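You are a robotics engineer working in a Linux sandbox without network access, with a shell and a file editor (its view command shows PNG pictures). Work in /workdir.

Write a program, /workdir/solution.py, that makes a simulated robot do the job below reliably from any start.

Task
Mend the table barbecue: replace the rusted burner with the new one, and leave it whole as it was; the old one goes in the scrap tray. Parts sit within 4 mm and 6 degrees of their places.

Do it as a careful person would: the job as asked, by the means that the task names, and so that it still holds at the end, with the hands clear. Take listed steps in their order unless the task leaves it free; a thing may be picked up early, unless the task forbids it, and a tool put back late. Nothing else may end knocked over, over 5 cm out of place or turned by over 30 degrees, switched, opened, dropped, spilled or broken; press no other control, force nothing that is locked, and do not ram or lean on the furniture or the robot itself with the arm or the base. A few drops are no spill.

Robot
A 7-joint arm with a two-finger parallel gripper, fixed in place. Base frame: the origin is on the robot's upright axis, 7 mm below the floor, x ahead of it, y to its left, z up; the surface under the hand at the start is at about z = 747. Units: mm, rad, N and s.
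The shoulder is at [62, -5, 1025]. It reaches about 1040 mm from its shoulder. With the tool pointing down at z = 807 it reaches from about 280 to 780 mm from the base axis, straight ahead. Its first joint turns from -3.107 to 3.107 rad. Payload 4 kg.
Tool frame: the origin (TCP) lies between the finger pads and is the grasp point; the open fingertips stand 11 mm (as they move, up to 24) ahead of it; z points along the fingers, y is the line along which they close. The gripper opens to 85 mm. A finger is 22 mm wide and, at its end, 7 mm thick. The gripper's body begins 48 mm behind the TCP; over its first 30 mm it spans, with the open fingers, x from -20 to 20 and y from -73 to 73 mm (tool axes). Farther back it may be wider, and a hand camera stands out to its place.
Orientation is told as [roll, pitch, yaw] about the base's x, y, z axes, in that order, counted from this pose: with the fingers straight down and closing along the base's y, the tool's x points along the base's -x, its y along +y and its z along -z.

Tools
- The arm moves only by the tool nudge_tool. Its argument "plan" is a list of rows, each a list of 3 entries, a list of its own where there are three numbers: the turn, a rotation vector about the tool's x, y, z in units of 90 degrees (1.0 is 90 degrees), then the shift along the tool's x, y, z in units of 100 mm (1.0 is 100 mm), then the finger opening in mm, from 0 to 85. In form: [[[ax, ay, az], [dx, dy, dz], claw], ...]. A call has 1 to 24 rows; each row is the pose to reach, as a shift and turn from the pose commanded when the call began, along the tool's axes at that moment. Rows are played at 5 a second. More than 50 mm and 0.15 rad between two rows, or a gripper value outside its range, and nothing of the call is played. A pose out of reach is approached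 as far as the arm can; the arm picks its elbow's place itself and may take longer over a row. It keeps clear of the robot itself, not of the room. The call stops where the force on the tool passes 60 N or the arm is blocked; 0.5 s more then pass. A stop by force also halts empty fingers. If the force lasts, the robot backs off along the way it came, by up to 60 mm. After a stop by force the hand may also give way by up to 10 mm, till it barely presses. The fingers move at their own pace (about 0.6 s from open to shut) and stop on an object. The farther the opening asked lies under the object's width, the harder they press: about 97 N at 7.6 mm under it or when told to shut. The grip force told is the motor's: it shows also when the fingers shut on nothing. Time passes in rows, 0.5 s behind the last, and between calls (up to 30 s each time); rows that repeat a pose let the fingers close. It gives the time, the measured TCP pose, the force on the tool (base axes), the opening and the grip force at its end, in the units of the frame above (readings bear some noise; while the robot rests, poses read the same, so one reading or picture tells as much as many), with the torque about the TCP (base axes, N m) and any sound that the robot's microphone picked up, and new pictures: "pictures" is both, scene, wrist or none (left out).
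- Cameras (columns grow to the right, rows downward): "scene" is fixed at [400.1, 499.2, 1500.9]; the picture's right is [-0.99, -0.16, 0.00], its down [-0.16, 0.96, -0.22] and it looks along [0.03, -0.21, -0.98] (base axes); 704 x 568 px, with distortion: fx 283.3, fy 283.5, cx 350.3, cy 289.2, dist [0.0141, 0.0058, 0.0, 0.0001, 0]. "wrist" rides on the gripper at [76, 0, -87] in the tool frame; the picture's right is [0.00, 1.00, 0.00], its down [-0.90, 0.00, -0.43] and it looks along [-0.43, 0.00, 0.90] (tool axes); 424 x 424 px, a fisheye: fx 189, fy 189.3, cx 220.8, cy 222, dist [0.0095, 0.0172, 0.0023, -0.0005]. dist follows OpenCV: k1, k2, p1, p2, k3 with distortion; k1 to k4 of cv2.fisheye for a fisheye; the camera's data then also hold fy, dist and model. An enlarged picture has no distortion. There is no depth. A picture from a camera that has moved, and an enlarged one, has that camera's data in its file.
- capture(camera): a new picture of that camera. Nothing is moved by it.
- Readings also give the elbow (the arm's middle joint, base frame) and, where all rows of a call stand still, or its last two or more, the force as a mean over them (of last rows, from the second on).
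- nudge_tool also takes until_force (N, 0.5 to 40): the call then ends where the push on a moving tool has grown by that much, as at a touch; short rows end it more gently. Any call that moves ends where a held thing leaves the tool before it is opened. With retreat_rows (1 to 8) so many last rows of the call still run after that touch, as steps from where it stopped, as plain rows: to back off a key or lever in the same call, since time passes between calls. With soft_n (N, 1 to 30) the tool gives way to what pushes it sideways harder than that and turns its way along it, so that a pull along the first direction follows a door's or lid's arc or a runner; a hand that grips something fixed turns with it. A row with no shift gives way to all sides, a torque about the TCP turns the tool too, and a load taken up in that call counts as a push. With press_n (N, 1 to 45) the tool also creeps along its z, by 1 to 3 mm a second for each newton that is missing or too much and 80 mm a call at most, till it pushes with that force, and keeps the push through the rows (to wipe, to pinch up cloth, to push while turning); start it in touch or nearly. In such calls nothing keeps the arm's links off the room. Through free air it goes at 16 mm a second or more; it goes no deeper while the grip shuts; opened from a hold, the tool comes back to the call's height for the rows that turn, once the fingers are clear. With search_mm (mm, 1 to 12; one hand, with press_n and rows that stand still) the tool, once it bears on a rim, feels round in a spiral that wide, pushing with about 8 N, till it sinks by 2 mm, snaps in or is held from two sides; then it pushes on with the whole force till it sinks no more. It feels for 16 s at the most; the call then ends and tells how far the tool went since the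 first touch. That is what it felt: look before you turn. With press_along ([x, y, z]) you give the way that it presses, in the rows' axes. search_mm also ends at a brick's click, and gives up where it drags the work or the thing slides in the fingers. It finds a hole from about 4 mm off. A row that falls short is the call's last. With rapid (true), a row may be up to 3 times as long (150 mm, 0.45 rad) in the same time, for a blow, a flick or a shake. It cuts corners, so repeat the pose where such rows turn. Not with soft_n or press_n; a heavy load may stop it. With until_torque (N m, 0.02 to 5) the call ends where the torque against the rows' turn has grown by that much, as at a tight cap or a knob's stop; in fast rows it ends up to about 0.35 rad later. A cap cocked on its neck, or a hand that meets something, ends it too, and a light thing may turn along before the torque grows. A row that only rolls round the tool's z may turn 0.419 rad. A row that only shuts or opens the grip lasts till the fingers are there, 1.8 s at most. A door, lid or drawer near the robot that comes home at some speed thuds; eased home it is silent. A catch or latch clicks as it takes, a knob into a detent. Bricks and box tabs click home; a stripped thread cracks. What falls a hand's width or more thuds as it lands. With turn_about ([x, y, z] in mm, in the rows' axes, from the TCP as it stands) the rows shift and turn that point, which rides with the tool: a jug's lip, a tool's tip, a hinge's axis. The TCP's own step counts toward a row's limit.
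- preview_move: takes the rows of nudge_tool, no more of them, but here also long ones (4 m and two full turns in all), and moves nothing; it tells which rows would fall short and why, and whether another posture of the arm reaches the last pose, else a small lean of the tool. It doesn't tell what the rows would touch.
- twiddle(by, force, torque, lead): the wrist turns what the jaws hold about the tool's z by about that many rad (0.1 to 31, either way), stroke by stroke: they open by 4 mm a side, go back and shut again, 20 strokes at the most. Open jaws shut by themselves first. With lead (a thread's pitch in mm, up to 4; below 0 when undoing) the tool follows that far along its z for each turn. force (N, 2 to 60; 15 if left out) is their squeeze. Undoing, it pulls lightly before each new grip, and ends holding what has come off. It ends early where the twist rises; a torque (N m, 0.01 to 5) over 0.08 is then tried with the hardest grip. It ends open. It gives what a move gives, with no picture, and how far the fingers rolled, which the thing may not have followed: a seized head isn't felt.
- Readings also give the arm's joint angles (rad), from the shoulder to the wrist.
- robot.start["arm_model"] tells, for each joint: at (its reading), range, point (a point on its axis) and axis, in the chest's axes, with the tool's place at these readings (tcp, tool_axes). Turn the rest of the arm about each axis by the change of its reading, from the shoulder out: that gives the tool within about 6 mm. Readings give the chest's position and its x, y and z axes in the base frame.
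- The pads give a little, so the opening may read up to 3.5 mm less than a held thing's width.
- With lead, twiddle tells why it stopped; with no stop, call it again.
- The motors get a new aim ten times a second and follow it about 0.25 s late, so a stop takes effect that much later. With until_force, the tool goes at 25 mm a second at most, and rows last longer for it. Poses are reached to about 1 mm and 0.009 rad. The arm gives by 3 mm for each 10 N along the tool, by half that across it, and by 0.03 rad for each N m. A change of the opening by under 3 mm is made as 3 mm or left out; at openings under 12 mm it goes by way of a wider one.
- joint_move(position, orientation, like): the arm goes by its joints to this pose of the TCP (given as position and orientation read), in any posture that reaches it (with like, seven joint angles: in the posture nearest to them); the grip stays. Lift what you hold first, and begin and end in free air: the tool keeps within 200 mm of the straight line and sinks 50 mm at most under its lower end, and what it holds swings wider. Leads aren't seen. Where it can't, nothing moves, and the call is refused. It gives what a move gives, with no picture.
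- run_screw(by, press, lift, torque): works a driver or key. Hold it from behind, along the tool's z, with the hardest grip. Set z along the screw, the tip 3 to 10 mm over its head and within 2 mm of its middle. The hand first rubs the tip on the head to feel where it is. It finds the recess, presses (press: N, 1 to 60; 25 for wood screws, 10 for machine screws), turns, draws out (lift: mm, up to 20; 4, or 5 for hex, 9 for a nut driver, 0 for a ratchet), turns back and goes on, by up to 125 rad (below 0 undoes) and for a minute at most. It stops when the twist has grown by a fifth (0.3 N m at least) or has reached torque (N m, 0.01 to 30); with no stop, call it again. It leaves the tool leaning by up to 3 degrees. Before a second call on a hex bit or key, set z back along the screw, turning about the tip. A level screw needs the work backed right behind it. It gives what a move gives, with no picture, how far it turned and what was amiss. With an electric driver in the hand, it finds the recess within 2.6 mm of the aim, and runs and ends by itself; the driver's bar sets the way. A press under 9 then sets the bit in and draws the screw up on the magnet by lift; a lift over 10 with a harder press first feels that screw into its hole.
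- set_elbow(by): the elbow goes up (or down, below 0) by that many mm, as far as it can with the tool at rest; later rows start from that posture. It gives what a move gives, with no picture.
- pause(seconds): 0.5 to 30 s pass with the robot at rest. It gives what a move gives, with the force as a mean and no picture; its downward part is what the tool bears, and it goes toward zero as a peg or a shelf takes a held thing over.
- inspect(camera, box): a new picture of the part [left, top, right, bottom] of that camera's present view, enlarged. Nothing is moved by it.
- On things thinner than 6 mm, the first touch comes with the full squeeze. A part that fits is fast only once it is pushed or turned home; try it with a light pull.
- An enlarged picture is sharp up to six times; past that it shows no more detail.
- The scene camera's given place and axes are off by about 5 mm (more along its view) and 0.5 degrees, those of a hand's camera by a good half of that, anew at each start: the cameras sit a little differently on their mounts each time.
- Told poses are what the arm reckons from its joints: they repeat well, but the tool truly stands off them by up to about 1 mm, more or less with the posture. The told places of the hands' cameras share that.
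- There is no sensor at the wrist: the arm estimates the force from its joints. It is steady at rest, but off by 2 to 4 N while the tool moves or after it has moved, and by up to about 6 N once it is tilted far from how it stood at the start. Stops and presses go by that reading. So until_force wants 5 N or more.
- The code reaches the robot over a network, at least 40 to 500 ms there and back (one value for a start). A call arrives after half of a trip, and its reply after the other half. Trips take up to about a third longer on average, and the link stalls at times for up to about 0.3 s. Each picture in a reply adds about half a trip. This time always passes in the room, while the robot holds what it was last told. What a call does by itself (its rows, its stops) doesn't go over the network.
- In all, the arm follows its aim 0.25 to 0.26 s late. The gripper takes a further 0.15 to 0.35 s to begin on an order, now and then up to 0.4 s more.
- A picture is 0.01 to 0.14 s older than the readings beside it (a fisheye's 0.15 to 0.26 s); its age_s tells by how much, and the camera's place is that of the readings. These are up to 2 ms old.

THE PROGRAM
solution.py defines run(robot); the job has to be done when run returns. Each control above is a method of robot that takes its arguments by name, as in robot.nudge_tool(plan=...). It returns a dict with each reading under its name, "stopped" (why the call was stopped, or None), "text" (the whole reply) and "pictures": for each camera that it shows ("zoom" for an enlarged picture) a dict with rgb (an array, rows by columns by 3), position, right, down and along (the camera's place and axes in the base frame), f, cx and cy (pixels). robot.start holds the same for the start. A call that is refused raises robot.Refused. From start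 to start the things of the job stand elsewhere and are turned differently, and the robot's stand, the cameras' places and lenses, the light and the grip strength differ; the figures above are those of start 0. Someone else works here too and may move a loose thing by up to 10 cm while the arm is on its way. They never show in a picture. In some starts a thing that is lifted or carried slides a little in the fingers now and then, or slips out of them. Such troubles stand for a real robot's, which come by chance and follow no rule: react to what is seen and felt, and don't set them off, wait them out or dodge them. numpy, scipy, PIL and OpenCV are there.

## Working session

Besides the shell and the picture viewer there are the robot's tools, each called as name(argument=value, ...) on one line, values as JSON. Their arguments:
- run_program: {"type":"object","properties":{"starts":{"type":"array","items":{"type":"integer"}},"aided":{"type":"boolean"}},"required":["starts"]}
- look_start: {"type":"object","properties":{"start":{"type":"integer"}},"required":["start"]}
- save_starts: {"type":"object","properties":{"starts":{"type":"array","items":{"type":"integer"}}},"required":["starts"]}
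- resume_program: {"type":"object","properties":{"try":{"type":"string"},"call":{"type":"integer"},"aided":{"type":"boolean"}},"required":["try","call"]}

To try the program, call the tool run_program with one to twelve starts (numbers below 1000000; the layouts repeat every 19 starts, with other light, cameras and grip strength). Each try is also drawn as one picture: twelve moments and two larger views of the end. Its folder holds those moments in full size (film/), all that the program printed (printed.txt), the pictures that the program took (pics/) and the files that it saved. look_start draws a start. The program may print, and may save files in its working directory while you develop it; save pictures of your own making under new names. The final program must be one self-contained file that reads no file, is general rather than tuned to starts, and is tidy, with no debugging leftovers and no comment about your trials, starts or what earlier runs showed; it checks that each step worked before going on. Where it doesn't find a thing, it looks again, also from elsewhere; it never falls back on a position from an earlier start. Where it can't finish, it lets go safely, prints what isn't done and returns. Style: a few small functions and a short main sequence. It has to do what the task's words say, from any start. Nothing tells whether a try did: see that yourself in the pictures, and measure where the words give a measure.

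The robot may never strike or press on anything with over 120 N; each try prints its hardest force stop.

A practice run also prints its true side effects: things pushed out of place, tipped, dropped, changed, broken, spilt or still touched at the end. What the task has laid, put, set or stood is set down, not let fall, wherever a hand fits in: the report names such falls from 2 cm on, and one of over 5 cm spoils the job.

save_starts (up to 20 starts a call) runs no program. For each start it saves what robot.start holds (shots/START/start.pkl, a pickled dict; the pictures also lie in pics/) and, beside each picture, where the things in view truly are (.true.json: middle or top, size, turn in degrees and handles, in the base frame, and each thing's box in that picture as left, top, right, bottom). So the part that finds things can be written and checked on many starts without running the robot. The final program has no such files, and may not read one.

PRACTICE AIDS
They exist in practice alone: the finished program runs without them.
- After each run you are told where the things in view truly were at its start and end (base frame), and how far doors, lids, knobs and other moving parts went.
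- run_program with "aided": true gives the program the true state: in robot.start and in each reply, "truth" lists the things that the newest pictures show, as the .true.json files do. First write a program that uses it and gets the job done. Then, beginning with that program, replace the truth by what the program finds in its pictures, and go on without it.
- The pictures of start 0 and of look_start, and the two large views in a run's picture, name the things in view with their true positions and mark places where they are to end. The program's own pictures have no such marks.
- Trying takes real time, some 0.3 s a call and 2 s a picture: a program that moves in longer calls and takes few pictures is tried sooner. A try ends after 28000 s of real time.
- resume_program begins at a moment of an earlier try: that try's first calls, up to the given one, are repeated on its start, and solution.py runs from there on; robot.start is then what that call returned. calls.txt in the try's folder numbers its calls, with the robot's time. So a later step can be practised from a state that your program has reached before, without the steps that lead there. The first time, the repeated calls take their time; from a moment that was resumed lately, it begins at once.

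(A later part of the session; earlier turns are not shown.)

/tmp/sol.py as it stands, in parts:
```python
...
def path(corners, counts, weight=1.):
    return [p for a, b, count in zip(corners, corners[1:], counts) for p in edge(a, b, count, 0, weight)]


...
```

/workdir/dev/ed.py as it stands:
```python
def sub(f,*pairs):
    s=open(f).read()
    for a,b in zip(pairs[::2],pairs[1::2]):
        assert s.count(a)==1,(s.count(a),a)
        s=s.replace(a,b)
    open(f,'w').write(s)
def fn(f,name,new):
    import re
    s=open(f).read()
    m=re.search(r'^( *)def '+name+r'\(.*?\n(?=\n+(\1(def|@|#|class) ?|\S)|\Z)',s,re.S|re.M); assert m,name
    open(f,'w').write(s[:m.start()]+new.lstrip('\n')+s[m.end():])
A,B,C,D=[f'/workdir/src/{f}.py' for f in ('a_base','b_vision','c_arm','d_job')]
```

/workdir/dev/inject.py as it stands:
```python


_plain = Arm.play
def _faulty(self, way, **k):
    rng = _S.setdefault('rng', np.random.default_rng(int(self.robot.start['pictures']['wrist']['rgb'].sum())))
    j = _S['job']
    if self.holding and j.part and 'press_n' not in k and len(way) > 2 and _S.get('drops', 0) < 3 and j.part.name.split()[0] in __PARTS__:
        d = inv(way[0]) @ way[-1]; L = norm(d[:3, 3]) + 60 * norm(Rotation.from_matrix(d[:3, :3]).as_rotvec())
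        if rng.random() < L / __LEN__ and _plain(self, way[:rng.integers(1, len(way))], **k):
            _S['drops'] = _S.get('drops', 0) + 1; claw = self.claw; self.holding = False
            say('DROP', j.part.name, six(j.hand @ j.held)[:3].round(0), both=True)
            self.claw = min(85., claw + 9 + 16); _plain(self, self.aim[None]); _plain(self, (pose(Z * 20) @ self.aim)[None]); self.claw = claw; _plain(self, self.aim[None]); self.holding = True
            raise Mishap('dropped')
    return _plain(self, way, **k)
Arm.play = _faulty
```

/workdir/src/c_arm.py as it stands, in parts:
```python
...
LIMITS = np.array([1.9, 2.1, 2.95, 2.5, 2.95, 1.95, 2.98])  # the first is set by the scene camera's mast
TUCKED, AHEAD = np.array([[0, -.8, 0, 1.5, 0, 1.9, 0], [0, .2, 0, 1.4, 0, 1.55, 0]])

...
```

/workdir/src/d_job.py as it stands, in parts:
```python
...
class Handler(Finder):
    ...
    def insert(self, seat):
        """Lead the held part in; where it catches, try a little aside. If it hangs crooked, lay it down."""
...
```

```bash
cd /workdir && cat src/d_job.py; cat dev/build.py
```

```text
# ---------------------------------------------------------------- the parts

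TABLE, FLOOR = -128.6, -95  # heights of the barbecue's feet and of its floor
BAY = 89.9  # from the middle of the barbecue to the middle of a bay
CLEAR = 62  # a height at which the hand passes over everything
UPRIGHT = facing(np.pi / 2)
ON_END = pose(axes=turn(X * np.pi / 2))
PIN_PLACES = [pose((x, y, TABLE + 7)) for x, y in ((-310, -105), (-290, -40), (-275, 20))]
TUBE_ROUTE = ((0, 8.65, 33), (0, 19.65, 18), (0, 19.65, 0))

# width, opening: across the grip, and of the fingers on their way there. depth: of the fingertips under the origin.
# rest: height of the origin when the part lies. seat, route: its place from the bay's middle, and the way in to that.
# sure, fair: scores of a fit that needs no further search, and of one that counts as a sighting.
Part = namedtuple("Part", "name shape width opening depth rest seat route sure fair")
GRATE = Part("grate", GRID, 28.9, 40, 8, 10.5, (0, 0, -11.4), ((0, 0, 20),), .45, .3)
TENT = Part("flame tent", ROOF, 56.4, 68, -1, 0, (0, .9, -46.3), ((0, 0, 42), (0, 0, 14)), .35, .2)
OLD = Part("rusted burner", RUST, 19, 32, 8, 9.5, (0, -8.65, -68.6), TUBE_ROUTE, .5, .3)
NEW = Part("new burner", STEEL, 19, 25, 8, 9.5, (0, -8.65, -68.6), TUBE_ROUTE, .36, .24)
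PIN = Part("pin", PEG, 14, 24, 6, 7, (0, 96, -54), (), .5, .45)

# Spots for sampling colours, and poses of the hand from which the rim is measured.
PATCH = RANDOM.uniform(-1, 1, (4000, 3))
SURVEY = [pose((20, -74, 121), facing(np.pi / 2, (.4, 0, 0))), pose((93, -19, 120), facing(2.87, (.1, .4, 0))),
          pose((-53, -19, 120), facing(.27, (.1, -.4, 0))), pose((280, 0, 110), UPRIGHT), pose((BAY, 0, 55), UPRIGHT)]
# Ever wider searches in the same pictures, as (spread, tries), and shifts to further places to look from.
SEARCHES = [((12, 12, 8, .08, .05, .15), 3000), ((110, 110, 4, .03, .03, .7), 20000),
            ((110, 110, 4, .03, .03, np.pi), 30000), ((70, 70, 50, .4, .3, .7), 20000)]
ELSEWHERE = [(0, 0), (0, 30), (140, 0), (-140, 0), (0, -120), (0, 140), (0, 0)]
# Offsets that are tried in turn when a part catches, and when the pin feels for a hole.
NUDGES = [(0, 0), (0, 0), (0, 1.5), (0, -1.5), (1.5, 0), (-1.5, 0), (0, 3), (0, -3)]
PROBINGS = sorted(((x * 1.6, y * 1.8 + x * .9 - .6) for x, y in product(range(-3, 4), range(-6, 7))),
                  key=lambda at: np.hypot(at[0] * 1.8, at[1] + .7))[:44]


def misfit(part, a, b):
    """How far any point of the part lies apart between two poses."""
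    places = part.shape.probes[:, :3]
    return norm(points(a, places) - points(b, places), axis=1).max()


def over_bay(at, middle):
    return bool(abs(at[0, 3] - middle) < BAY and abs(at[1, 3]) < 132 and at[2, 3] < 0)


# ---------------------------------------------------------------- moving about the barbecue

class Mover:
    """Knows where things are, and moves in the barbecue's frame.

    `box` is that frame in the base frame, `where` has each part's last known pose, and `held` is
    the pose of `part` in the hand. `white` and `mount` correct the camera's colours and place.
    """

    def __init__(self, robot):
        self.robot, self.arm = robot, Arm(robot)
        self.box, self.white, self.mount = np.eye(4), None, np.eye(4)
        self.middle, self.tray = BAY, pose((390, 0, TABLE))
        self.where, self.part, self.held, self.roll = {}, None, None, 0
        self.pin_place, self.pin_turn = None, None

    @property
    def size(self):
        return norm(self.box[:3, 0])

    @property
    def hand(self):
        return rigid(inv(self.box) @ self.arm.at)

    def ground(self, x, y):
        """The height of what stands fast at these places."""
        (a, b, _, c), (d, e, _, f) = inv(self.tray)[:2]
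        inset = np.minimum(56 - abs(a * x + b * y + c), 146 - abs(d * x + e * y + f))
        return np.select([(abs(x - self.middle) < 87.2) & (abs(y) < 131.7), (abs(x) < 182.3) & (abs(y) < 137),
                          abs(inset - 2) < 5], [FLOOR, -8.5, TABLE + 35], TABLE)

    def sunk(self, part, poses):
        """For each pose, the share of the part that would be in the ground."""
        x, y, z = np.moveaxis(poses[:, :3, :3] @ part.shape.probes[::3, :3].T + poses[:, :3, 3:], 1, 0)
        return (z < self.ground(x, y) + 3.5).mean(1)

    def levelled(self, part, at):
        """This pose, laid flat on the ground under it."""
        x, y, _ = point(at)
        return pose((x, y, self.ground(x, y) + part.rest), turn(Z * np.arctan2(at[1, 0], at[0, 0])))

    def seats(self, part):
        """The part's pose in the barbecue; the pin may be turned about its axis, or lean a little."""
        seat = pose(np.add(part.seat, X * self.middle))
        if part is not PIN:
            return [seat]
        return [seat @ pose(axes=turn(Z * angle)) @ pose(Y * lean * 25, turn(X * -lean)) @ ON_END
                for lean, angle in product((0, .05, .1, .15, .2, .25), (0, -.2, .2))]

    def grips(self, part):
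        """Poses of the hand on the part. The first is the one for its seat, the others are makeshifts."""
        spots = [(-4, -np.pi / 4), (0, 0), (-2, -.4), (2, .4), (4, .7)] if part is PIN else [
            (0, 0), (40, 0), (-40, 0), (-80, 0)]
        reach = tips(part.width * self.size) / self.size
        return [pose(Y * along, turn(X * pitch) @ turn(Y * roll) @ UPRIGHT)
                @ pose(Z * (part.depth / np.cos(pitch) - 11 * abs(np.tan(pitch)) - reach))
                for roll in sorted(np.linspace(-.54, .54, 19), key=abs) for along, pitch in spots]

    def spares(self, part):
        """Places where the part can wait, and be gripped as its seat asks."""
        if part is GRATE:
            return [pose((-self.middle * .98, 0, 1.6))]
        if part is TENT:
            return [pose((-self.middle * 1.05, 0, 4.1), turn(Z * .55))]
        if part is PIN:
            return [self.pin_place @ HALF_TURN @ pose(Z * tilt * 9, turn(X * -tilt) @ turn(Y * roll))
                    for tilt, roll in product((0, .3, .6, .9), (0, .4, -.4))]
        heading = turn(Z * np.pi * (self.where[part][1, 1] < 0))
        places = [pose((182.3 + gap / self.size, y, TABLE + part.rest), heading)
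                  for gap, y in product((80, 76, 72), (0, 50, -50))]
        return [at for at in places if self.has_room(part, at @ self.grips(part)[0]) and not self.sunk(part, at[None])]

    def choose_pin_place(self):
        """Settle where the pin is laid aside, and turned from standing to lying, well within the arm's range."""
        for place in PIN_PLACES:
            self.pin_place, self.pin_turn = place, pose(Z * 40) @ place @ ON_END
            joints = posture(rigid(self.box @ self.pin_turn @ self.grips(PIN)[0]))
            if joints is not None and joints[0] < LIMITS[0] - .09:
                return

    def move(self, *goals, **options):
        return self.arm.move(*(rigid(self.box @ goal) for goal in goals), **options)

    def feel(self, goal, step=3, force=6):
        """Move until something is touched; tell whether the way was free."""
        return self.move(goal, step=step, until_force=force)

    def skim(self, goal):
        """Go to the goal at its own height, if the hand has room all the way; tell whether it got there."""
        self.move(raised(self.hand, goal[2, 3]), step=10)
        way = inv(self.box) @ self.arm.way([rigid(self.box @ goal)], 20)
        return all(self.has_room(self.part, rigid(hand)) for hand in way) and self.feel(goal, 10, 12)

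    def travel(self, goal, height=CLEAR, then=()):
        """Go up, and across to above the goal, or as near to that as the arm reaches."""
        def above(at, level):
            return within_reach(rigid(self.box @ raised(at, level)))

        def go(*goals):
            if not self.arm.move(*goals):
                raise Mishap("the arm did not get there")

        up = rigid(self.box @ raised(self.hand, 20))
        if self.part is None and np.trace((inv(self.hand) @ goal)[:3, :3]) < 2.6:
            go(up, above(self.hand, 130))
            self.arm.swing(above(goal, 130))
            up = self.arm.at
        go(up, above(self.hand, height), above(goal, height), *(rigid(self.box @ at) for at in then))

    def has_room(self, part, hand):
        """Whether the arm reaches this grip, and the hand gets to within a few mm of it without touching."""
        x, y, z = points(hand, hull(part.opening * self.size) / self.size - 6 * Z).T
        return all(z > self.ground(x, y)) and posture(rigid(self.box @ hand)) is not None


# ---------------------------------------------------------------- finding the parts

class Finder(Mover):
    """Finds the parts with the hand's camera."""

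    def picture(self):
        picture = self.robot.capture(camera="wrist")["pictures"]["wrist"]
        return View(picture, self.white, self.mount, self.arm.reply["opening"], self.arm.at)

    def look(self):
        """A view in the barbecue's frame, which the rim in that view sets right."""
        view = self.picture()
        self.box, _ = fit_rim([view], self.box, [2, 2, 0, .01, 0])
        view.frame = inv(self.box) @ view.frame
        return view

    def look_from(self, x, y, z=CLEAR):
        self.travel(pose((x, np.clip(y, -170, 110), z), UPRIGHT))
        if self.part is None:
            self.arm.grip(85)
        return self.look()

    def check_box(self):
        """Find the barbecue anew, in case it has been shoved."""
        shift, _ = locate(RIM, [self.look_from(0, -20, 150)], np.eye(4), [40, 40, 0, 0, 0, .2], 8000)
        self.box = self.box @ shift
        self.look_from(self.middle, 0)

    def search(self, part, views, guess):
        """The likeliest pose of a part that lies about, and its score."""
        best, top = guess, -1
        for spread, tries in SEARCHES:
            at, score = locate(part.shape, views, guess, np.multiply(spread, [1, 1, 1, 1, part.width > 20, 1]), tries,
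                               penalty=lambda poses: self.sunk(part, poses))
            if score > top + .04:
                best, top = at, score
            if top > part.sure:
                break
        flat = self.levelled(part, best)
        if misfit(part, best, flat) < 14 or part is PIN:
            at, score = locate(part.shape, views, flat, (4, 4, 0, 0, 0, .05))
            best = at if score > top * .85 else best
        return (best @ HALF_TURN if part.width > 20 and best[1, 1] < 0 else best), top

    def find(self, part):
        """The part's pose, seen from close by. The search starts where it was last, or was likeliest."""
        likeliest, top = self.where[part], part.fair * .7
        for shift in ELSEWHERE:
            guess = pose((*shift, 0)) @ self.where[part]
            if any(shift) or part is PIN:
                guess = self.levelled(part, guess)
            for _ in range(3):
                x, y = guess[:2, 3] + RANDOM.uniform(-8, 8, 2)
                height = np.clip(guess[2, 3] + 140, CLEAR, 95)
                views = [self.look_from(x + aside, y - 65, height) for aside in (70 * np.sign(x), 0)]
                guess, score = self.search(part, views, guess)
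                if score > top:
                    likeliest, top = guess, score
                expected = misfit(part, guess, self.where[part]) < 15
                if score < part.fair * (.7 if expected else 1):
                    break
                self.where[part] = guess
                if norm(guess[:2, 3] - (x, y)) < 60:
                    return guess
        self.where[part] = likeliest
        raise Mishap(f"the {part.name} is not to be seen")

    def find_tray(self):
        for shift in ELSEWHERE:
            x, y = self.tray[:2, 3] + shift
            tray, score = locate(BOWL, [self.look_from(x, y - 70, 110)], pose(point(self.tray)),
                                 [130, 130, 0, 0, 0, 1, .15, .15], 12000, 3)
            if score > .45:
                self.tray = tray
                if norm(tray[:2, 3] - (x, y)) < 40:
                    return rigid(tray)
        raise Mishap("the scrap tray is not to be seen")

    def check_hold(self):
        """See how the part sits in the fingers now, and give its pose. The fingers hide most of the pin."""
        part = self.part
        if part is not PIN and not self.roll:
            view, guess = self.look(), self.hand @ self.held
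            slide = 4 if part is TENT and guess[2, 3] < -15 else 15  # down there, a ledge looks like the tent's end
            spread = (0, slide, 3, .04) if part is OLD else (1, slide, 8, .2, .03, .01)
            at, score = locate(part.shape, [view], guess, spread, penalty=lambda poses: ramp(
                abs((inv(guess) @ poses)[:, 1, 3]) / slide, .25, 1.3) * .9 / slide)
            if score < part.fair * .5:
                raise Mishap(f"the {part.name} is not in the hand as it should be")
            self.held = inv(self.hand) @ at
        return self.hand @ self.held


# ---------------------------------------------------------------- handling the parts

class Handler(Finder):
    """Takes, carries, lays down and inserts the parts, feeling its way wherever it may touch."""

    def choose(self, part, starts, goals, grips):
        """The first start, goal and grip for which the hand has room at both ends, or None."""
        return next(((start, goal, grip) for grip, start, goal in product(grips, starts, goals)
                     if self.has_room(part, start @ grip) and self.has_room(part, goal @ grip)), None)

    def reach_for(self, part, goal):
        """Bring the open fingers round the part."""
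        near = goal @ pose(Z * -18)
        self.travel(near)
        self.arm.grip(part.opening * self.size)
        if not (self.feel(near, 10, 10) and self.feel(goal)):
            if distance(self.hand, goal) > 9:
                raise Mishap(f"something is in the way to the {part.name}")
            self.arm.grip(part.width * self.size + 2)  # leaning fingers get deeper when they are less open
            self.feel(goal, 1.5)

    def take(self, part, at, grip):
        self.reach_for(part, at @ grip)
        short = point(inv(self.hand) @ at @ grip) * [1, 0, 1]
        self.arm.grip(part.width * self.size - 9, holding=True)
        self.part, self.held = part, pose(short) @ inv(grip)
        if abs(self.arm.reply["opening"] - part.width * self.size) > 3.5:
            raise Mishap(f"the fingers missed the {part.name}")
        self.roll = find_roll(self.look(), self.hand @ self.held) if part is NEW else 0
        if misfit(part, self.check_hold(), at) > 14:
            raise Mishap(f"the {part.name} has moved")

    def drag(self, part, at):
        """With open fingers, draw a part that is too near a wall for a grip away from that wall."""
        plan = self.choose(part, [at], [at], [grip @ pose(Z * -6) for grip in self.grips(part)])
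        if plan:
            self.reach_for(part, at @ plan[2])
            away = at[:3, 0] * -np.sign(plan[2][0, 2])
            self.feel(pose(away * 22 + Z) @ self.hand, 3, 8)
            self.move(self.hand @ pose(Z * -18), step=6)

    def lift_out(self):
        """Lead the held part out of the bay, backward along its way in."""
        at = self.hand @ self.held
        seat = pose(np.add(self.part.seat, X * self.middle))
        for offset in self.part.route[::-1]:
            stage = pose(offset) @ seat @ (HALF_TURN if at[1, 1] < 0 else np.eye(4))
            free = stage[2, 3] < at[2, 3] - 4 or self.feel(stage @ inv(self.held), 5, 14)
            if not free or norm(self.arm.reply["contact_force"]) > 11:
                raise Mishap(f"the {self.part.name} catches on something")

    def carry(self, goal):
        """Bring the held part over the goal. For a short way over the bare table it is hardly lifted."""
        at, hand = self.hand @ self.held, goal @ inv(self.held)
        short = max(at[2, 3], goal[2, 3]) < TABLE + 60 and misfit(self.part, at, goal) < 150
        if short and self.skim(raised(hand, TABLE + 45)):
            return
        if self.part is TENT and distance(at, goal) > 120:
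            askew = pose(X * self.middle, self.spares(TENT)[0][:3, :3])  # so it bridges the gap beside the burner
            self.travel(askew @ inv(self.held), 45)
        if self.part is PIN:
            self.travel(hand, 85, [hand if goal is self.pin_turn else pose(Z * 45) @ hand])
        else:
            self.travel(hand, 45)
        self.check_hold()

    def lay(self, goal):
        """Carry the held part to the goal and set it down; where it meets something early, try farther along."""
        self.carry(goal)
        for along in 0, 0, 6, -6:
            hand = goal @ pose(Y * along) @ inv(self.held)
            if along:
                self.move(raised(hand, self.hand[2, 3] + 6))
            if self.feel(pose(Z * 10) @ hand, 10, 8):
                self.feel(pose(Z * -15) @ hand, 2, 5)
                break
        return distance(self.release(), goal) < 20

    def release(self):
        """Ease off, open, and draw the fingers away; give the pose that the part is left in."""
        part, hand = self.part, self.hand
        self.where[part], self.part = hand @ self.held, None
        self.arm.move(pose(Z * np.clip(self.arm.reply["contact_force"][2] * .3, 0, 6)) @ self.arm.aim)
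        self.arm.grip(part.opening * self.size)
        self.move(hand @ pose(Z * -18), step=6)
        return self.where[part]

    def recover(self):
        """After a mishap, set down what the hand holds, or note where it fell."""
        part = self.part
        self.arm.note(self.robot.pause(seconds=1))
        try:
            if part and self.arm.reply["opening"] > self.arm.claw + 2.5:
                self.feel(pose(Z * -220) @ self.hand, 4)
                self.release()
        except Mishap:
            pass
        if self.part:
            self.where[part], self.part = self.levelled(part, self.hand @ self.held), None
            if over_bay(self.where[part], self.middle) and part is not PIN:
                self.where[part][2, 3] = part.seat[2]
            self.arm.grip(part.opening * self.size)

    def pick(self, part, at, goals, exact=False):
        """Take the part up for one of the goals, and give that. If a seat's grip has no room, only shift the part."""
        grips = self.grips(part)
        plan = self.choose(part, [at], goals, grips[:1] if exact else grips)
        elsewhere = [spare for spare in self.spares(part) if misfit(part, at, spare) > 8]
        shift = None if plan else self.choose(part, [at], elsewhere, grips)
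        plan = plan or shift or part is not PIN and self.choose(part, [at], goals, grips)
        if not plan:
            self.drag(part, at)
            raise Mishap(f"there is no room to grip the {part.name}")
        _, goal, grip = plan
        self.take(part, at, grip)
        if over_bay(at, self.middle) and part is not PIN:
            self.lift_out()
        if shift:
            self.lay(goal)
            raise Mishap(f"the {part.name} needs a new grip")
        return goal

    def insert(self, seat):
        """Lead the held part in; where it catches, try a little aside. If it hangs crooked, lay it down."""
        part = self.part
        if self.roll > np.pi / 2:
            raise Mishap(f"the {part.name} lies with its jets down")
        stages = [pose(offset) @ seat for offset in part.route]
        way = -np.array(part.route[-1]) / norm(part.route[-1])
        self.carry(stages[0])
        self.feel(stages[0] @ inv(self.held), 8, 8)
        at = self.check_hold()
        for aside, along in NUDGES[:1] if self.roll else NUDGES:
            if abs(self.held[2, 1]) > .16:
                break
            nudge = pose(aside * X + along * np.cross(X, way))
            passed = max(1, sum(stage[2, 3] > at[2, 3] - 3 for stage in stages))
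            self.feel(nudge @ stages[passed - 1] @ inv(self.held), 5, 9)
            all(self.feel(nudge @ stage @ inv(self.held), 3, 7) for stage in stages[passed:] + [seat])
            at = self.check_hold()
            if misfit(part, at, seat) < 3.5:
                self.feel(seat @ inv(self.held))
                return
        if part is not NEW:  # a burner that is let go in the bay rolls level on its tab
            self.lift_out()
            self.lay(self.spares(part)[0])
        raise Mishap(f"the {part.name} does not go in")

    def pin_height(self):
        """How far the held pin is above its seat."""
        return (self.hand @ self.held)[2, 3] - PIN.seat[2]

    def probe(self, seat, x, y, height):
        """Lower the held pin from this offset to its seat until it touches; give its height then."""
        above = pose((x, y, height)) @ seat @ inv(self.held)
        self.move(raised(self.hand, above[2, 3]), above, step=5, until_force=10)
        self.feel(pose(Z * -22) @ above, 1.5, 5)
        return self.pin_height()

    def find_holes(self, seat):
        """Probe for the hole in the burner's tab, then, with the tab in tow, for the one in the shelf under it."""
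        self.carry(seat)
        self.feel(pose(Z * 30) @ seat @ inv(self.held), 8, 8)
        self.look()
        tab = self.probe(seat, 8, 0, 30)
        centre = point(self.where[NEW] - self.seats(NEW)[0], y=104.65)[:2] * .7
        for hover, floor in (tab + 4, tab - 2), (tab - 2.2, tab - 4.3):
            if self.pin_height() > floor and all(self.probe(seat, x, y, hover) > floor for x, y in centre + PROBINGS):
                return False
            centre = point(self.hand @ self.held - seat)[:2] - centre
        return True

    def wiggle_pin(self, force):
        self.arm.wiggle(point(self.arm.at @ pose(point(self.held) * self.size)), force)
        return self.pin_height()

    def work_pin_in(self):
        """Wiggle the held pin down, ever harder until it snaps home; tell whether it is through both holes."""
        for force in 16, 16, 16, 22, 22, 28, 28:
            before, height = self.pin_height(), self.wiggle_pin(force)
            if "snap" in self.arm.reply["text"] or height < -2 or height > max(9, before - .4):
                break
        return height < 9

    def work_pin_out(self):
        """Pull the held pin out, slowly at first so that it doesn't slide in the fingers, and lay it on the table."""
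        self.feel(pose(Z * 11) @ self.hand, .5, 11)
        if all(self.wiggle_pin(-12) < 19 for _ in range(10)):
            raise Mishap("the pin does not come out")
        self.carry(self.pin_turn)
        return self.lay(self.spares(PIN)[0])


# ---------------------------------------------------------------- the job

class Job(Handler):
    """The steps. Each returns True once it has found its work done."""

    def survey(self):
        """Find the barbecue, the camera's true place on the hand, and the bay that has flakes of rust in it."""
        scene = View(self.robot.capture(camera="scene")["pictures"]["scene"])
        box, _ = locate(FIREBOX, [scene], pose((400, 0, 872)), [400, 750, 0, 0, 0, np.pi / 2, .08], 40000, 12)
        self.box = rigid(box @ HALF_TURN if point(inv(box), *SHOULDER)[1] > 0 else box)
        self.arm.grip(85)
        self.arm.swing(within_reach(self.box @ pose((0, -8, 175), UPRIGHT)))
        view = self.picture()
        self.white = view.sample(View(view.picture).rgb, points(self.box, PATCH * [130, 90, 0]))
        views = [View(view.picture, self.white, opening=85, hand=view.hand)]
        self.box, score = locate(RIM, views, self.box, [50, 50, 20, 0, 0, .2, .1], 20000)
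        if score < .18:
            self.arm.swing(pose((450, -np.sign(self.box[1, 3]) * 250, 1100), facing(0)))
            raise Mishap("the barbecue is not to be seen")
        for hand in SURVEY:
            self.arm.swing(within_reach(rigid(self.box @ hand)))
            views.append(self.picture())
        views = self.calibrate(views)
        spots = {x: points(self.box, PATCH * [60, 100, 0] + [x, 0, -40]) for x in (-BAY, BAY)}
        self.middle = max(spots, key=lambda x: sum(view.sample(view.layers(rusty, 1), spots[x])[0] for view in views))
        self.where = {part: self.seats(part)[0] for part in (GRATE, TENT, OLD, PIN)}
        self.where[NEW] = pose((260, 0, TABLE + NEW.rest))
        self.choose_pin_place()
        return True

    def calibrate(self, views):
        def remounted():
            return [View(view.picture, self.white, self.mount, 85, view.hand) for view in views]

        self.mount = find_mount([View(view.picture, self.white, hand=view.hand) for view in views])
        self.box, _ = locate(RIM, remounted(), self.box, [15, 15, 20, 0, 0, .05, .08], 4000)
        self.box, _ = fit_rim(remounted(), self.box, [10, 10, 10, .05, .05])
        self.arm.grip(17 * self.size)
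        reach = tips(17 * self.size) / self.size
        self.feel(pose((BAY, 0, reach + 3), UPRIGHT), 8, 8)
        if self.feel(pose((BAY, 0, reach - 20), UPRIGHT), 1.5) or self.hand[2, 3] > reach + 8:
            raise Mishap("the grate is not where it showed")
        self.box = self.box @ pose(Z * (self.hand[2, 3] - reach + 8.9))
        self.box, turned = fit_rim(remounted(), self.box, [10, 10, 0, .05, .05], .004)
        self.mount = self.mount @ turned
        return remounted()

    def take_off(self, part):
        return self.lay(self.pick(part, self.find(part), self.spares(part)))

    def draw_pin(self):
        if self.press_pin() is not None:
            return self.pull_pin()
        at = self.find(PIN)
        return not over_bay(at, self.middle) or self.lay(self.pick(PIN, at, self.spares(PIN)))

    def pull_pin(self):
        plan = self.choose(PIN, self.seats(PIN), [self.pin_turn], self.grips(PIN)[:1])
        if not plan:
            raise Mishap("the pin is out of reach")
        self.take(PIN, plan[0], plan[2])
        return self.work_pin_out()

    def scrap(self):
        bed = self.find_tray() @ pose(Z * (4 + OLD.rest))
        at = self.find(OLD)
        if all(abs(points(inv(self.tray) @ at, np.outer([-119, 117], Y))).max(0) < (56, 146, 30)):
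            return True
        self.lay(self.pick(OLD, at, sorted([bed, bed @ HALF_TURN], key=lambda goal: misfit(OLD, at, goal))))
        return False

    def fit(self, part):
        at, seat = self.find(part), self.seats(part)[0]
        error = point(at - seat) * [1, 1, 0]
        if misfit(part, pose(-error) @ at, seat) > 6 or norm(error) > 7:
            self.insert(self.pick(part, at, [seat], exact=True))
        elif norm(error) > 2.2:
            self.take(part, pose(error) @ seat, self.grips(part)[0])
            self.feel(pose(Z * .5 - error) @ self.hand, 1)
        else:
            return True
        self.release()
        return False

    def fit_pin(self):
        height = self.press_pin()
        if height is None:
            self.insert_pin()
        elif height > 2.5:
            self.pull_pin()
        return height is not None and height <= 2.5

    def insert_pin(self):
        at = self.find(PIN)
        seat = self.pick(PIN, at, self.seats(PIN), exact=True)
        if distance(at, self.pin_place) < 120:
            self.skim(self.pin_turn @ inv(self.held))
        if not (self.find_holes(seat) and self.work_pin_in()):
            self.work_pin_out()
            self.attempt(self.fit, NEW)
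            raise Mishap("the pin does not go into its hole")
        self.release()
        self.check_box()

    def press_pin(self):
        """Press on the pin, harder while it stays up. Give its height above its seat, or None if it isn't there."""
        head = point(self.seats(PIN)[0], y=13)
        if norm((point(self.where[PIN]) - head)[:2]) > 25:
            return None
        top = pose(head + (0, -4, tips(0) / self.size), UPRIGHT)
        self.travel(top)
        self.arm.grip(0)
        self.feel(pose(Z * 16) @ top, 10, 8)
        for force in 12, 26, 40:
            self.feel(pose(Z * (-3 - force)) @ top, 2, force)
            height = self.hand[2, 3] - top[2, 3]
            if height < 2:
                break
        return height if height > -4 else None

    def attempt(self, step, *arguments):
        """Repeat a step until it is done; give None, or what went wrong last."""
        trouble = "it does not sit as it should"
        for count in range(1, 13):
            try:
                if count % 4 == 0 and self.where:
                    self.check_box()
                if step(*arguments):
                    return None
            except (Mishap, self.robot.Refused) as mishap:
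                trouble = str(mishap)
                self.recover()
        return trouble


def run(robot):
    job = Job(robot)
    steps = [("find the barbecue", job.survey),
             ("take off the grate", job.take_off, GRATE),
             ("take out the flame tent", job.take_off, TENT),
             ("draw the pin", job.draw_pin),
             ("put the rusted burner in the scrap tray", job.scrap),
             ("fit the new burner", job.fit, NEW),
             ("pin the burner", job.fit_pin),
             ("put the flame tent back", job.fit, TENT),
             ("put the grate back", job.fit, GRATE)]
    for done, (_, *step) in enumerate(steps):
        trouble = job.attempt(*step)
        if trouble:
            print(f"Stopped, as {trouble}. Not done: " + "; ".join(name for name, *_ in steps[done:]))
            break
    job.arm.move(pose(Z * 80) @ job.arm.at, step=10, until_force=15)
import sys,pickle,numpy as np
s=''.join(open(f'/workdir/src/{f}.py').read() for f in ('a_base','b_vision','c_arm','d_job'))
if len(sys.argv)>1:
    GT=[(G@np.diag([1.0017]*3+[1])).round(5).tolist() for G in pickle.load(open('/workdir/dev/gt.pkl','rb')).values()]
    s+=open('/workdir/dev/wrap.py').read().replace('__GT__',repr(GT))
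if len(sys.argv)>2: s+=open('/workdir/dev/inject.py').read().replace('__LEN__',sys.argv[2]).replace('__PARTS__',repr(sys.argv[3]))
open('/workdir/solution.py','w').write(s); compile(s,'s','exec'); print(len(s.split('\n')),'lines')
```

```bash
cd /workdir && python3 - <<'E'
import sys; sys.path.insert(0,'/workdir/dev')
from ed import *
sub(C,"TUCKED, AHEAD = np.array([[0, -.8, 0, 1.5, 0, 1.9, 0], [0, .2, 0, 1.4, 0, 1.55, 0]])","TUCKED, AHEAD = np.array([[0, -.8, 0, 1.5, 0, 1.9, 0], [0, .2, 0, 1.4, 0, 1.55, 0]])  # postures, as joint angles")
E
python3 dev/build.py dev
```

```text
1220 lines
```

run_program(starts=[1028,1036,1085,1004,1007], aided=true)

```text
start 1028: the program ran to its end; ended at 1040 s after 609 calls; force stops 0; side effects: none; picture: runs/065_start1028/film.png
truly, at the start (base frame, mm): burner middle [317.0, 450.0, 745.0], turned 137.0 degrees; flame tent middle [60.0, 625.0, 823.0], turned -42.0 degrees; flame tent middle [185.0, 513.0, 823.0], turned -42.0 degrees; wire grate middle [60.0, 625.0, 842.0], turned -42.0 degrees; wire grate middle [185.0, 513.0, 842.0], turned -42.0 degrees; scrap top [395.0, 317.0, 740.0], turned -52.0 degrees; first barbecue dial middle [-39.0, 515.0, 793.0], turned to 0.0 degrees (shut 0.0, open 90.0); second barbecue dial middle [86.0, 403.0, 793.0], turned to 0.0 degrees (shut 0.0, open 90.0)
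truly, at the end (base frame, mm): burner middle [177.0, 501.0, 792.0], turned -43.0 degrees; flame tent middle [60.0, 625.0, 823.0], turned -42.0 degrees; flame tent middle [56.0, 629.0, 871.0], turned -10.0 degrees; wire grate middle [60.0, 625.0, 842.0], turned -42.0 degrees; wire grate middle [62.0, 628.0, 854.0], turned -42.0 degrees; burner pin middle [253.0, 590.0, 797.0], turned -9.0 degrees; rusted burner middle [400.0, 320.0, 749.0], turned -51.0 degrees; scrap top [395.0, 317.0, 740.0], turned -52.0 degrees; table barbecue middle [119.0, 565.0, 796.0], turned -42.0 degrees; first barbecue dial middle [-39.0, 515.0, 793.0], turned to 0.0 degrees (shut 0.0, open 90.0); scrap tray middle [395.0, 317.0, 753.0], turned -52.0 degrees; leaflet middle [572.0, 605.0, 876.0], turned -45.0 degrees
truly, parts that move: first barbecue dial turns from 0 (shut) to 90 (open) degrees: 0 at the start, 0 to 0 on the way, 0 at the end; second barbecue dial turns from 0 (shut) to 90 (open) degrees: 0 at the start, 0 to 0 on the way, 0 at the end
76 MISHAP take_off grate : the part slipped out
103 take_off grate x 2
285 MISHAP fit new burner : the new burner needs a new grip
358 fit new burner x 3
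471 MISHAP fit_pin : the arm did not get there
533 MISHAP fit_pin : the pin is not to be seen
1034 fit_pin x 12
Stopped, as the pin is not to be seen. Not done: pin the burner; put the flame tent back; put the grate back
1040 END grate[-90   4  -2]-0/0 tent[-96   0  16]32/0 burner[ 92 -15 -69]-1/0 pin[ 89 110 -63]33/90 burner[ 399    0 -115]-9/0 tray[ 397   -6 -110]-10/0

start 1036: the program ran to its end; ended at 532 s after 285 calls; force stops 0; side effects: none; picture: runs/065_start1036/film.png
truly, at the start (base frame, mm): burner middle [412.0, -89.0, 754.0], turned 104.0 degrees; flame tent middle [441.0, 244.0, 838.0], turned -90.0 degrees; flame tent middle [440.0, 64.0, 838.0], turned -90.0 degrees; wire grate middle [441.0, 244.0, 857.0], turned -90.0 degrees; wire grate middle [440.0, 64.0, 857.0], turned -90.0 degrees; scrap top [391.0, -262.0, 748.0], turned -101.0 degrees; second barbecue dial middle [282.0, 66.0, 805.0], turned to 0.0 degrees (shut 0.0, open 90.0); table barbecue middle [434.0, 154.0, 808.0], turned -90.0 degrees; first barbecue dial middle [283.0, 245.0, 805.0], turned to 0.0 degrees (shut 0.0, open 90.0); scrap tray middle [391.0, -262.0, 762.0], turned -101.0 degrees
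truly, at the end (base frame, mm): burner middle [433.0, 244.0, 804.0], turned -90.0 degrees; flame tent middle [441.0, 244.0, 838.0], turned -90.0 degrees; flame tent middle [441.0, 65.0, 838.0], turned -90.0 degrees; wire grate middle [441.0, 244.0, 857.0], turned -90.0 degrees; wire grate middle [441.0, 64.0, 857.0], turned -90.0 degrees; rusted burner middle [393.0, -265.0, 758.0], turned -101.0 degrees; scrap top [391.0, -262.0, 748.0], turned -101.0 degrees; second barbecue dial middle [282.0, 66.0, 805.0], turned to 0.0 degrees (shut 0.0, open 90.0); table barbecue middle [434.0, 154.0, 808.0], turned -90.0 degrees; first barbecue dial middle [283.0, 245.0, 805.0], turned to 0.0 degrees (shut 0.0, open 90.0); scrap tray middle [391.0, -262.0, 762.0], turned -101.0 degrees
truly, parts that move: second barbecue dial turns from 0 (shut) to 90 (open) degrees: 0 at the start, 0 to 0 on the way, 0 at the end; first barbecue dial turns from 0 (shut) to 90 (open) degrees: 0 at the start, 0 to 0 on the way, 0 at the end
264 MISHAP fit new burner : the new burner needs a new grip
340 fit new burner x 3
531 END grate[ 90   1 -16]0/0 tent[ 89   1 -35]0/0 burner[ 90  -9 -69]0/0 burner[ 419  -45 -115]-11/0 tray[ 416  -47 -111]-11/0

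start 1085: the program ran to its end; ended at 576 s after 264 calls; force stops 0; side effects: none; picture: runs/065_start1085/film.png
truly, at the start (base frame, mm): burner middle [317.0, 450.0, 745.0], turned 137.0 degrees; flame tent middle [60.0, 625.0, 823.0], turned -42.0 degrees; flame tent middle [185.0, 513.0, 823.0], turned -42.0 degrees; wire grate middle [60.0, 625.0, 842.0], turned -42.0 degrees; wire grate middle [185.0, 513.0, 842.0], turned -42.0 degrees; scrap top [395.0, 317.0, 740.0], turned -52.0 degrees; first barbecue dial middle [-39.0, 515.0, 793.0], turned to 0.0 degrees (shut 0.0, open 90.0); second barbecue dial middle [86.0, 403.0, 793.0], turned to 0.0 degrees (shut 0.0, open 90.0); table barbecue middle [119.0, 565.0, 796.0], turned -42.0 degrees
truly, at the end (base frame, mm): flame tent middle [60.0, 625.0, 823.0], turned -42.0 degrees; flame tent middle [186.0, 513.0, 823.0], turned -41.0 degrees; wire grate middle [60.0, 625.0, 842.0], turned -42.0 degrees; wire grate middle [186.0, 513.0, 842.0], turned -41.0 degrees; rusted burner middle [394.0, 315.0, 749.0], turned -52.0 degrees; scrap top [395.0, 317.0, 740.0], turned -52.0 degrees; table barbecue middle [119.0, 565.0, 796.0], turned -42.0 degrees; scrap tray middle [395.0, 317.0, 753.0], turned -52.0 degrees; leaflet middle [572.0, 605.0, 876.0], turned -45.0 degrees
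truly, parts that move: first barbecue dial turns from 0 (shut) to 90 (open) degrees: 0 at the start, 0 to 0 on the way, 0 at the end; second barbecue dial turns from 0 (shut) to 90 (open) degrees: 0 at the start, 0 to 0 on the way, 0 at the end
296 MISHAP fit new burner : the new burner needs a new grip
379 fit new burner x 3
575 END grate[ 91   1 -15]1/0 tent[ 91   1 -36]1/0 burner[ 90  -8 -69]-0/0 burner[ 398   -8 -115]-10/0 tray[ 397   -6 -110]-10/0

start 1004: the program ran to its end; ended at 541 s after 293 calls; force stops 0; side effects: none; picture: runs/065_start1004/film.png
truly, at the start (base frame, mm): burner middle [391.0, 213.0, 749.0], turned -46.0 degrees; flame tent middle [245.0, 517.0, 832.0], turned -51.0 degrees; flame tent middle [355.0, 380.0, 832.0], turned -51.0 degrees; wire grate middle [245.0, 517.0, 851.0], turned -51.0 degrees; wire grate middle [355.0, 380.0, 851.0], turned -51.0 degrees; rusted burner middle [349.0, 375.0, 799.0], turned -51.0 degrees; scrap top [535.0, 136.0, 744.0], turned -37.0 degrees; first barbecue dial middle [124.0, 420.0, 800.0], turned to 0.0 degrees (shut 0.0, open 90.0); second barbecue dial middle [235.0, 283.0, 800.0], turned to 0.0 degrees (shut 0.0, open 90.0); table barbecue middle [296.0, 445.0, 803.0], turned -51.0 degrees
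truly, at the end (base frame, mm): burner middle [238.0, 512.0, 799.0], turned -51.0 degrees; flame tent middle [245.0, 517.0, 832.0], turned -51.0 degrees; flame tent middle [356.0, 381.0, 832.0], turned -51.0 degrees; wire grate middle [245.0, 517.0, 851.0], turned -51.0 degrees; wire grate middle [356.0, 381.0, 851.0], turned -51.0 degrees; rusted burner middle [535.0, 137.0, 753.0], turned -36.0 degrees; scrap top [535.0, 136.0, 744.0], turned -37.0 degrees; second barbecue dial middle [235.0, 283.0, 800.0], turned to 0.0 degrees (shut 0.0, open 90.0); table barbecue middle [296.0, 445.0, 803.0], turned -51.0 degrees; first barbecue dial middle [124.0, 420.0, 800.0], turned to 0.0 degrees (shut 0.0, open 90.0); scrap tray middle [535.0, 136.0, 759.0], turned -37.0 degrees; leaflet middle [729.0, 458.0, 873.0], turned -54.0 degrees
truly, parts that move: first barbecue dial turns from 0 (shut) to 90 (open) degrees: 0 at the start, 0 to 0 on the way, 0 at the end; second barbecue dial turns from 0 (shut) to 90 (open) degrees: 0 at the start, 0 to 0 on the way, 0 at the end
259 MISHAP fit new burner : the new burner needs a new grip
282 MISHAP fit new burner : the fingers missed the new burner
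318 MISHAP fit new burner : the new burner needs a new grip
373 fit new burner x 5
541 END grate[ 89   1 -16]0/0 tent[ 89   1 -35]0/0 burner[ 89  -9 -69]0/0 burner[ 398  -13 -116]15/0 tray[ 398  -13 -109]14/0

start 1007: the program ran to its end; ended at 466 s after 272 calls; force stops 0; side effects: none; picture: runs/065_start1007/film.png
truly, at the start (base frame, mm): burner middle [415.0, 409.0, 756.0], turned -42.0 degrees; flame tent middle [196.0, 589.0, 833.0], turned -45.0 degrees; flame tent middle [312.0, 473.0, 833.0], turned -45.0 degrees; wire grate middle [196.0, 589.0, 851.0], turned -45.0 degrees; wire grate middle [312.0, 473.0, 851.0], turned -45.0 degrees; scrap top [517.0, 252.0, 751.0], turned -33.0 degrees; first barbecue dial middle [93.0, 486.0, 803.0], turned to 0.0 degrees (shut 0.0, open 90.0); second barbecue dial middle [209.0, 370.0, 803.0], turned to 0.0 degrees (shut 0.0, open 90.0)
truly, at the end (base frame, mm): flame tent middle [196.0, 588.0, 833.0], turned -45.0 degrees; flame tent middle [311.0, 471.0, 833.0], turned -45.0 degrees; wire grate middle [196.0, 588.0, 851.0], turned -45.0 degrees; wire grate middle [312.0, 472.0, 851.0], turned -45.0 degrees; rusted burner middle [520.0, 253.0, 760.0], turned -33.0 degrees; scrap top [517.0, 252.0, 751.0], turned -33.0 degrees; second barbecue dial middle [209.0, 369.0, 803.0], turned to 0.0 degrees (shut 0.0, open 90.0); table barbecue middle [250.0, 526.0, 806.0], turned -45.0 degrees; first barbecue dial middle [93.0, 486.0, 803.0], turned to 0.0 degrees (shut 0.0, open 90.0); scrap tray middle [517.0, 252.0, 764.0], turned -33.0 degrees; leaflet middle [689.0, 586.0, 876.0], turned -46.0 degrees
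truly, parts that move: first barbecue dial turns from 0 (shut) to 90 (open) degrees: 0 at the start, 0 to 0 on the way, 0 at the end; second barbecue dial turns from 0 (shut) to 90 (open) degrees: 0 at the start, 0 to 0 on the way, 0 at the end
183 MISHAP scrap : the part slipped out
232 scrap x 3
264 MISHAP fit new burner : the new burner needs a new grip
308 fit new burner x 3
466 END grate[ 90   0 -15]0/0 tent[ 90  -2 -35]0/0 burner[ 90  -8 -69]0/0 burner[ 419   -8 -115]12/0 tray[ 418  -12 -110]12/0
```

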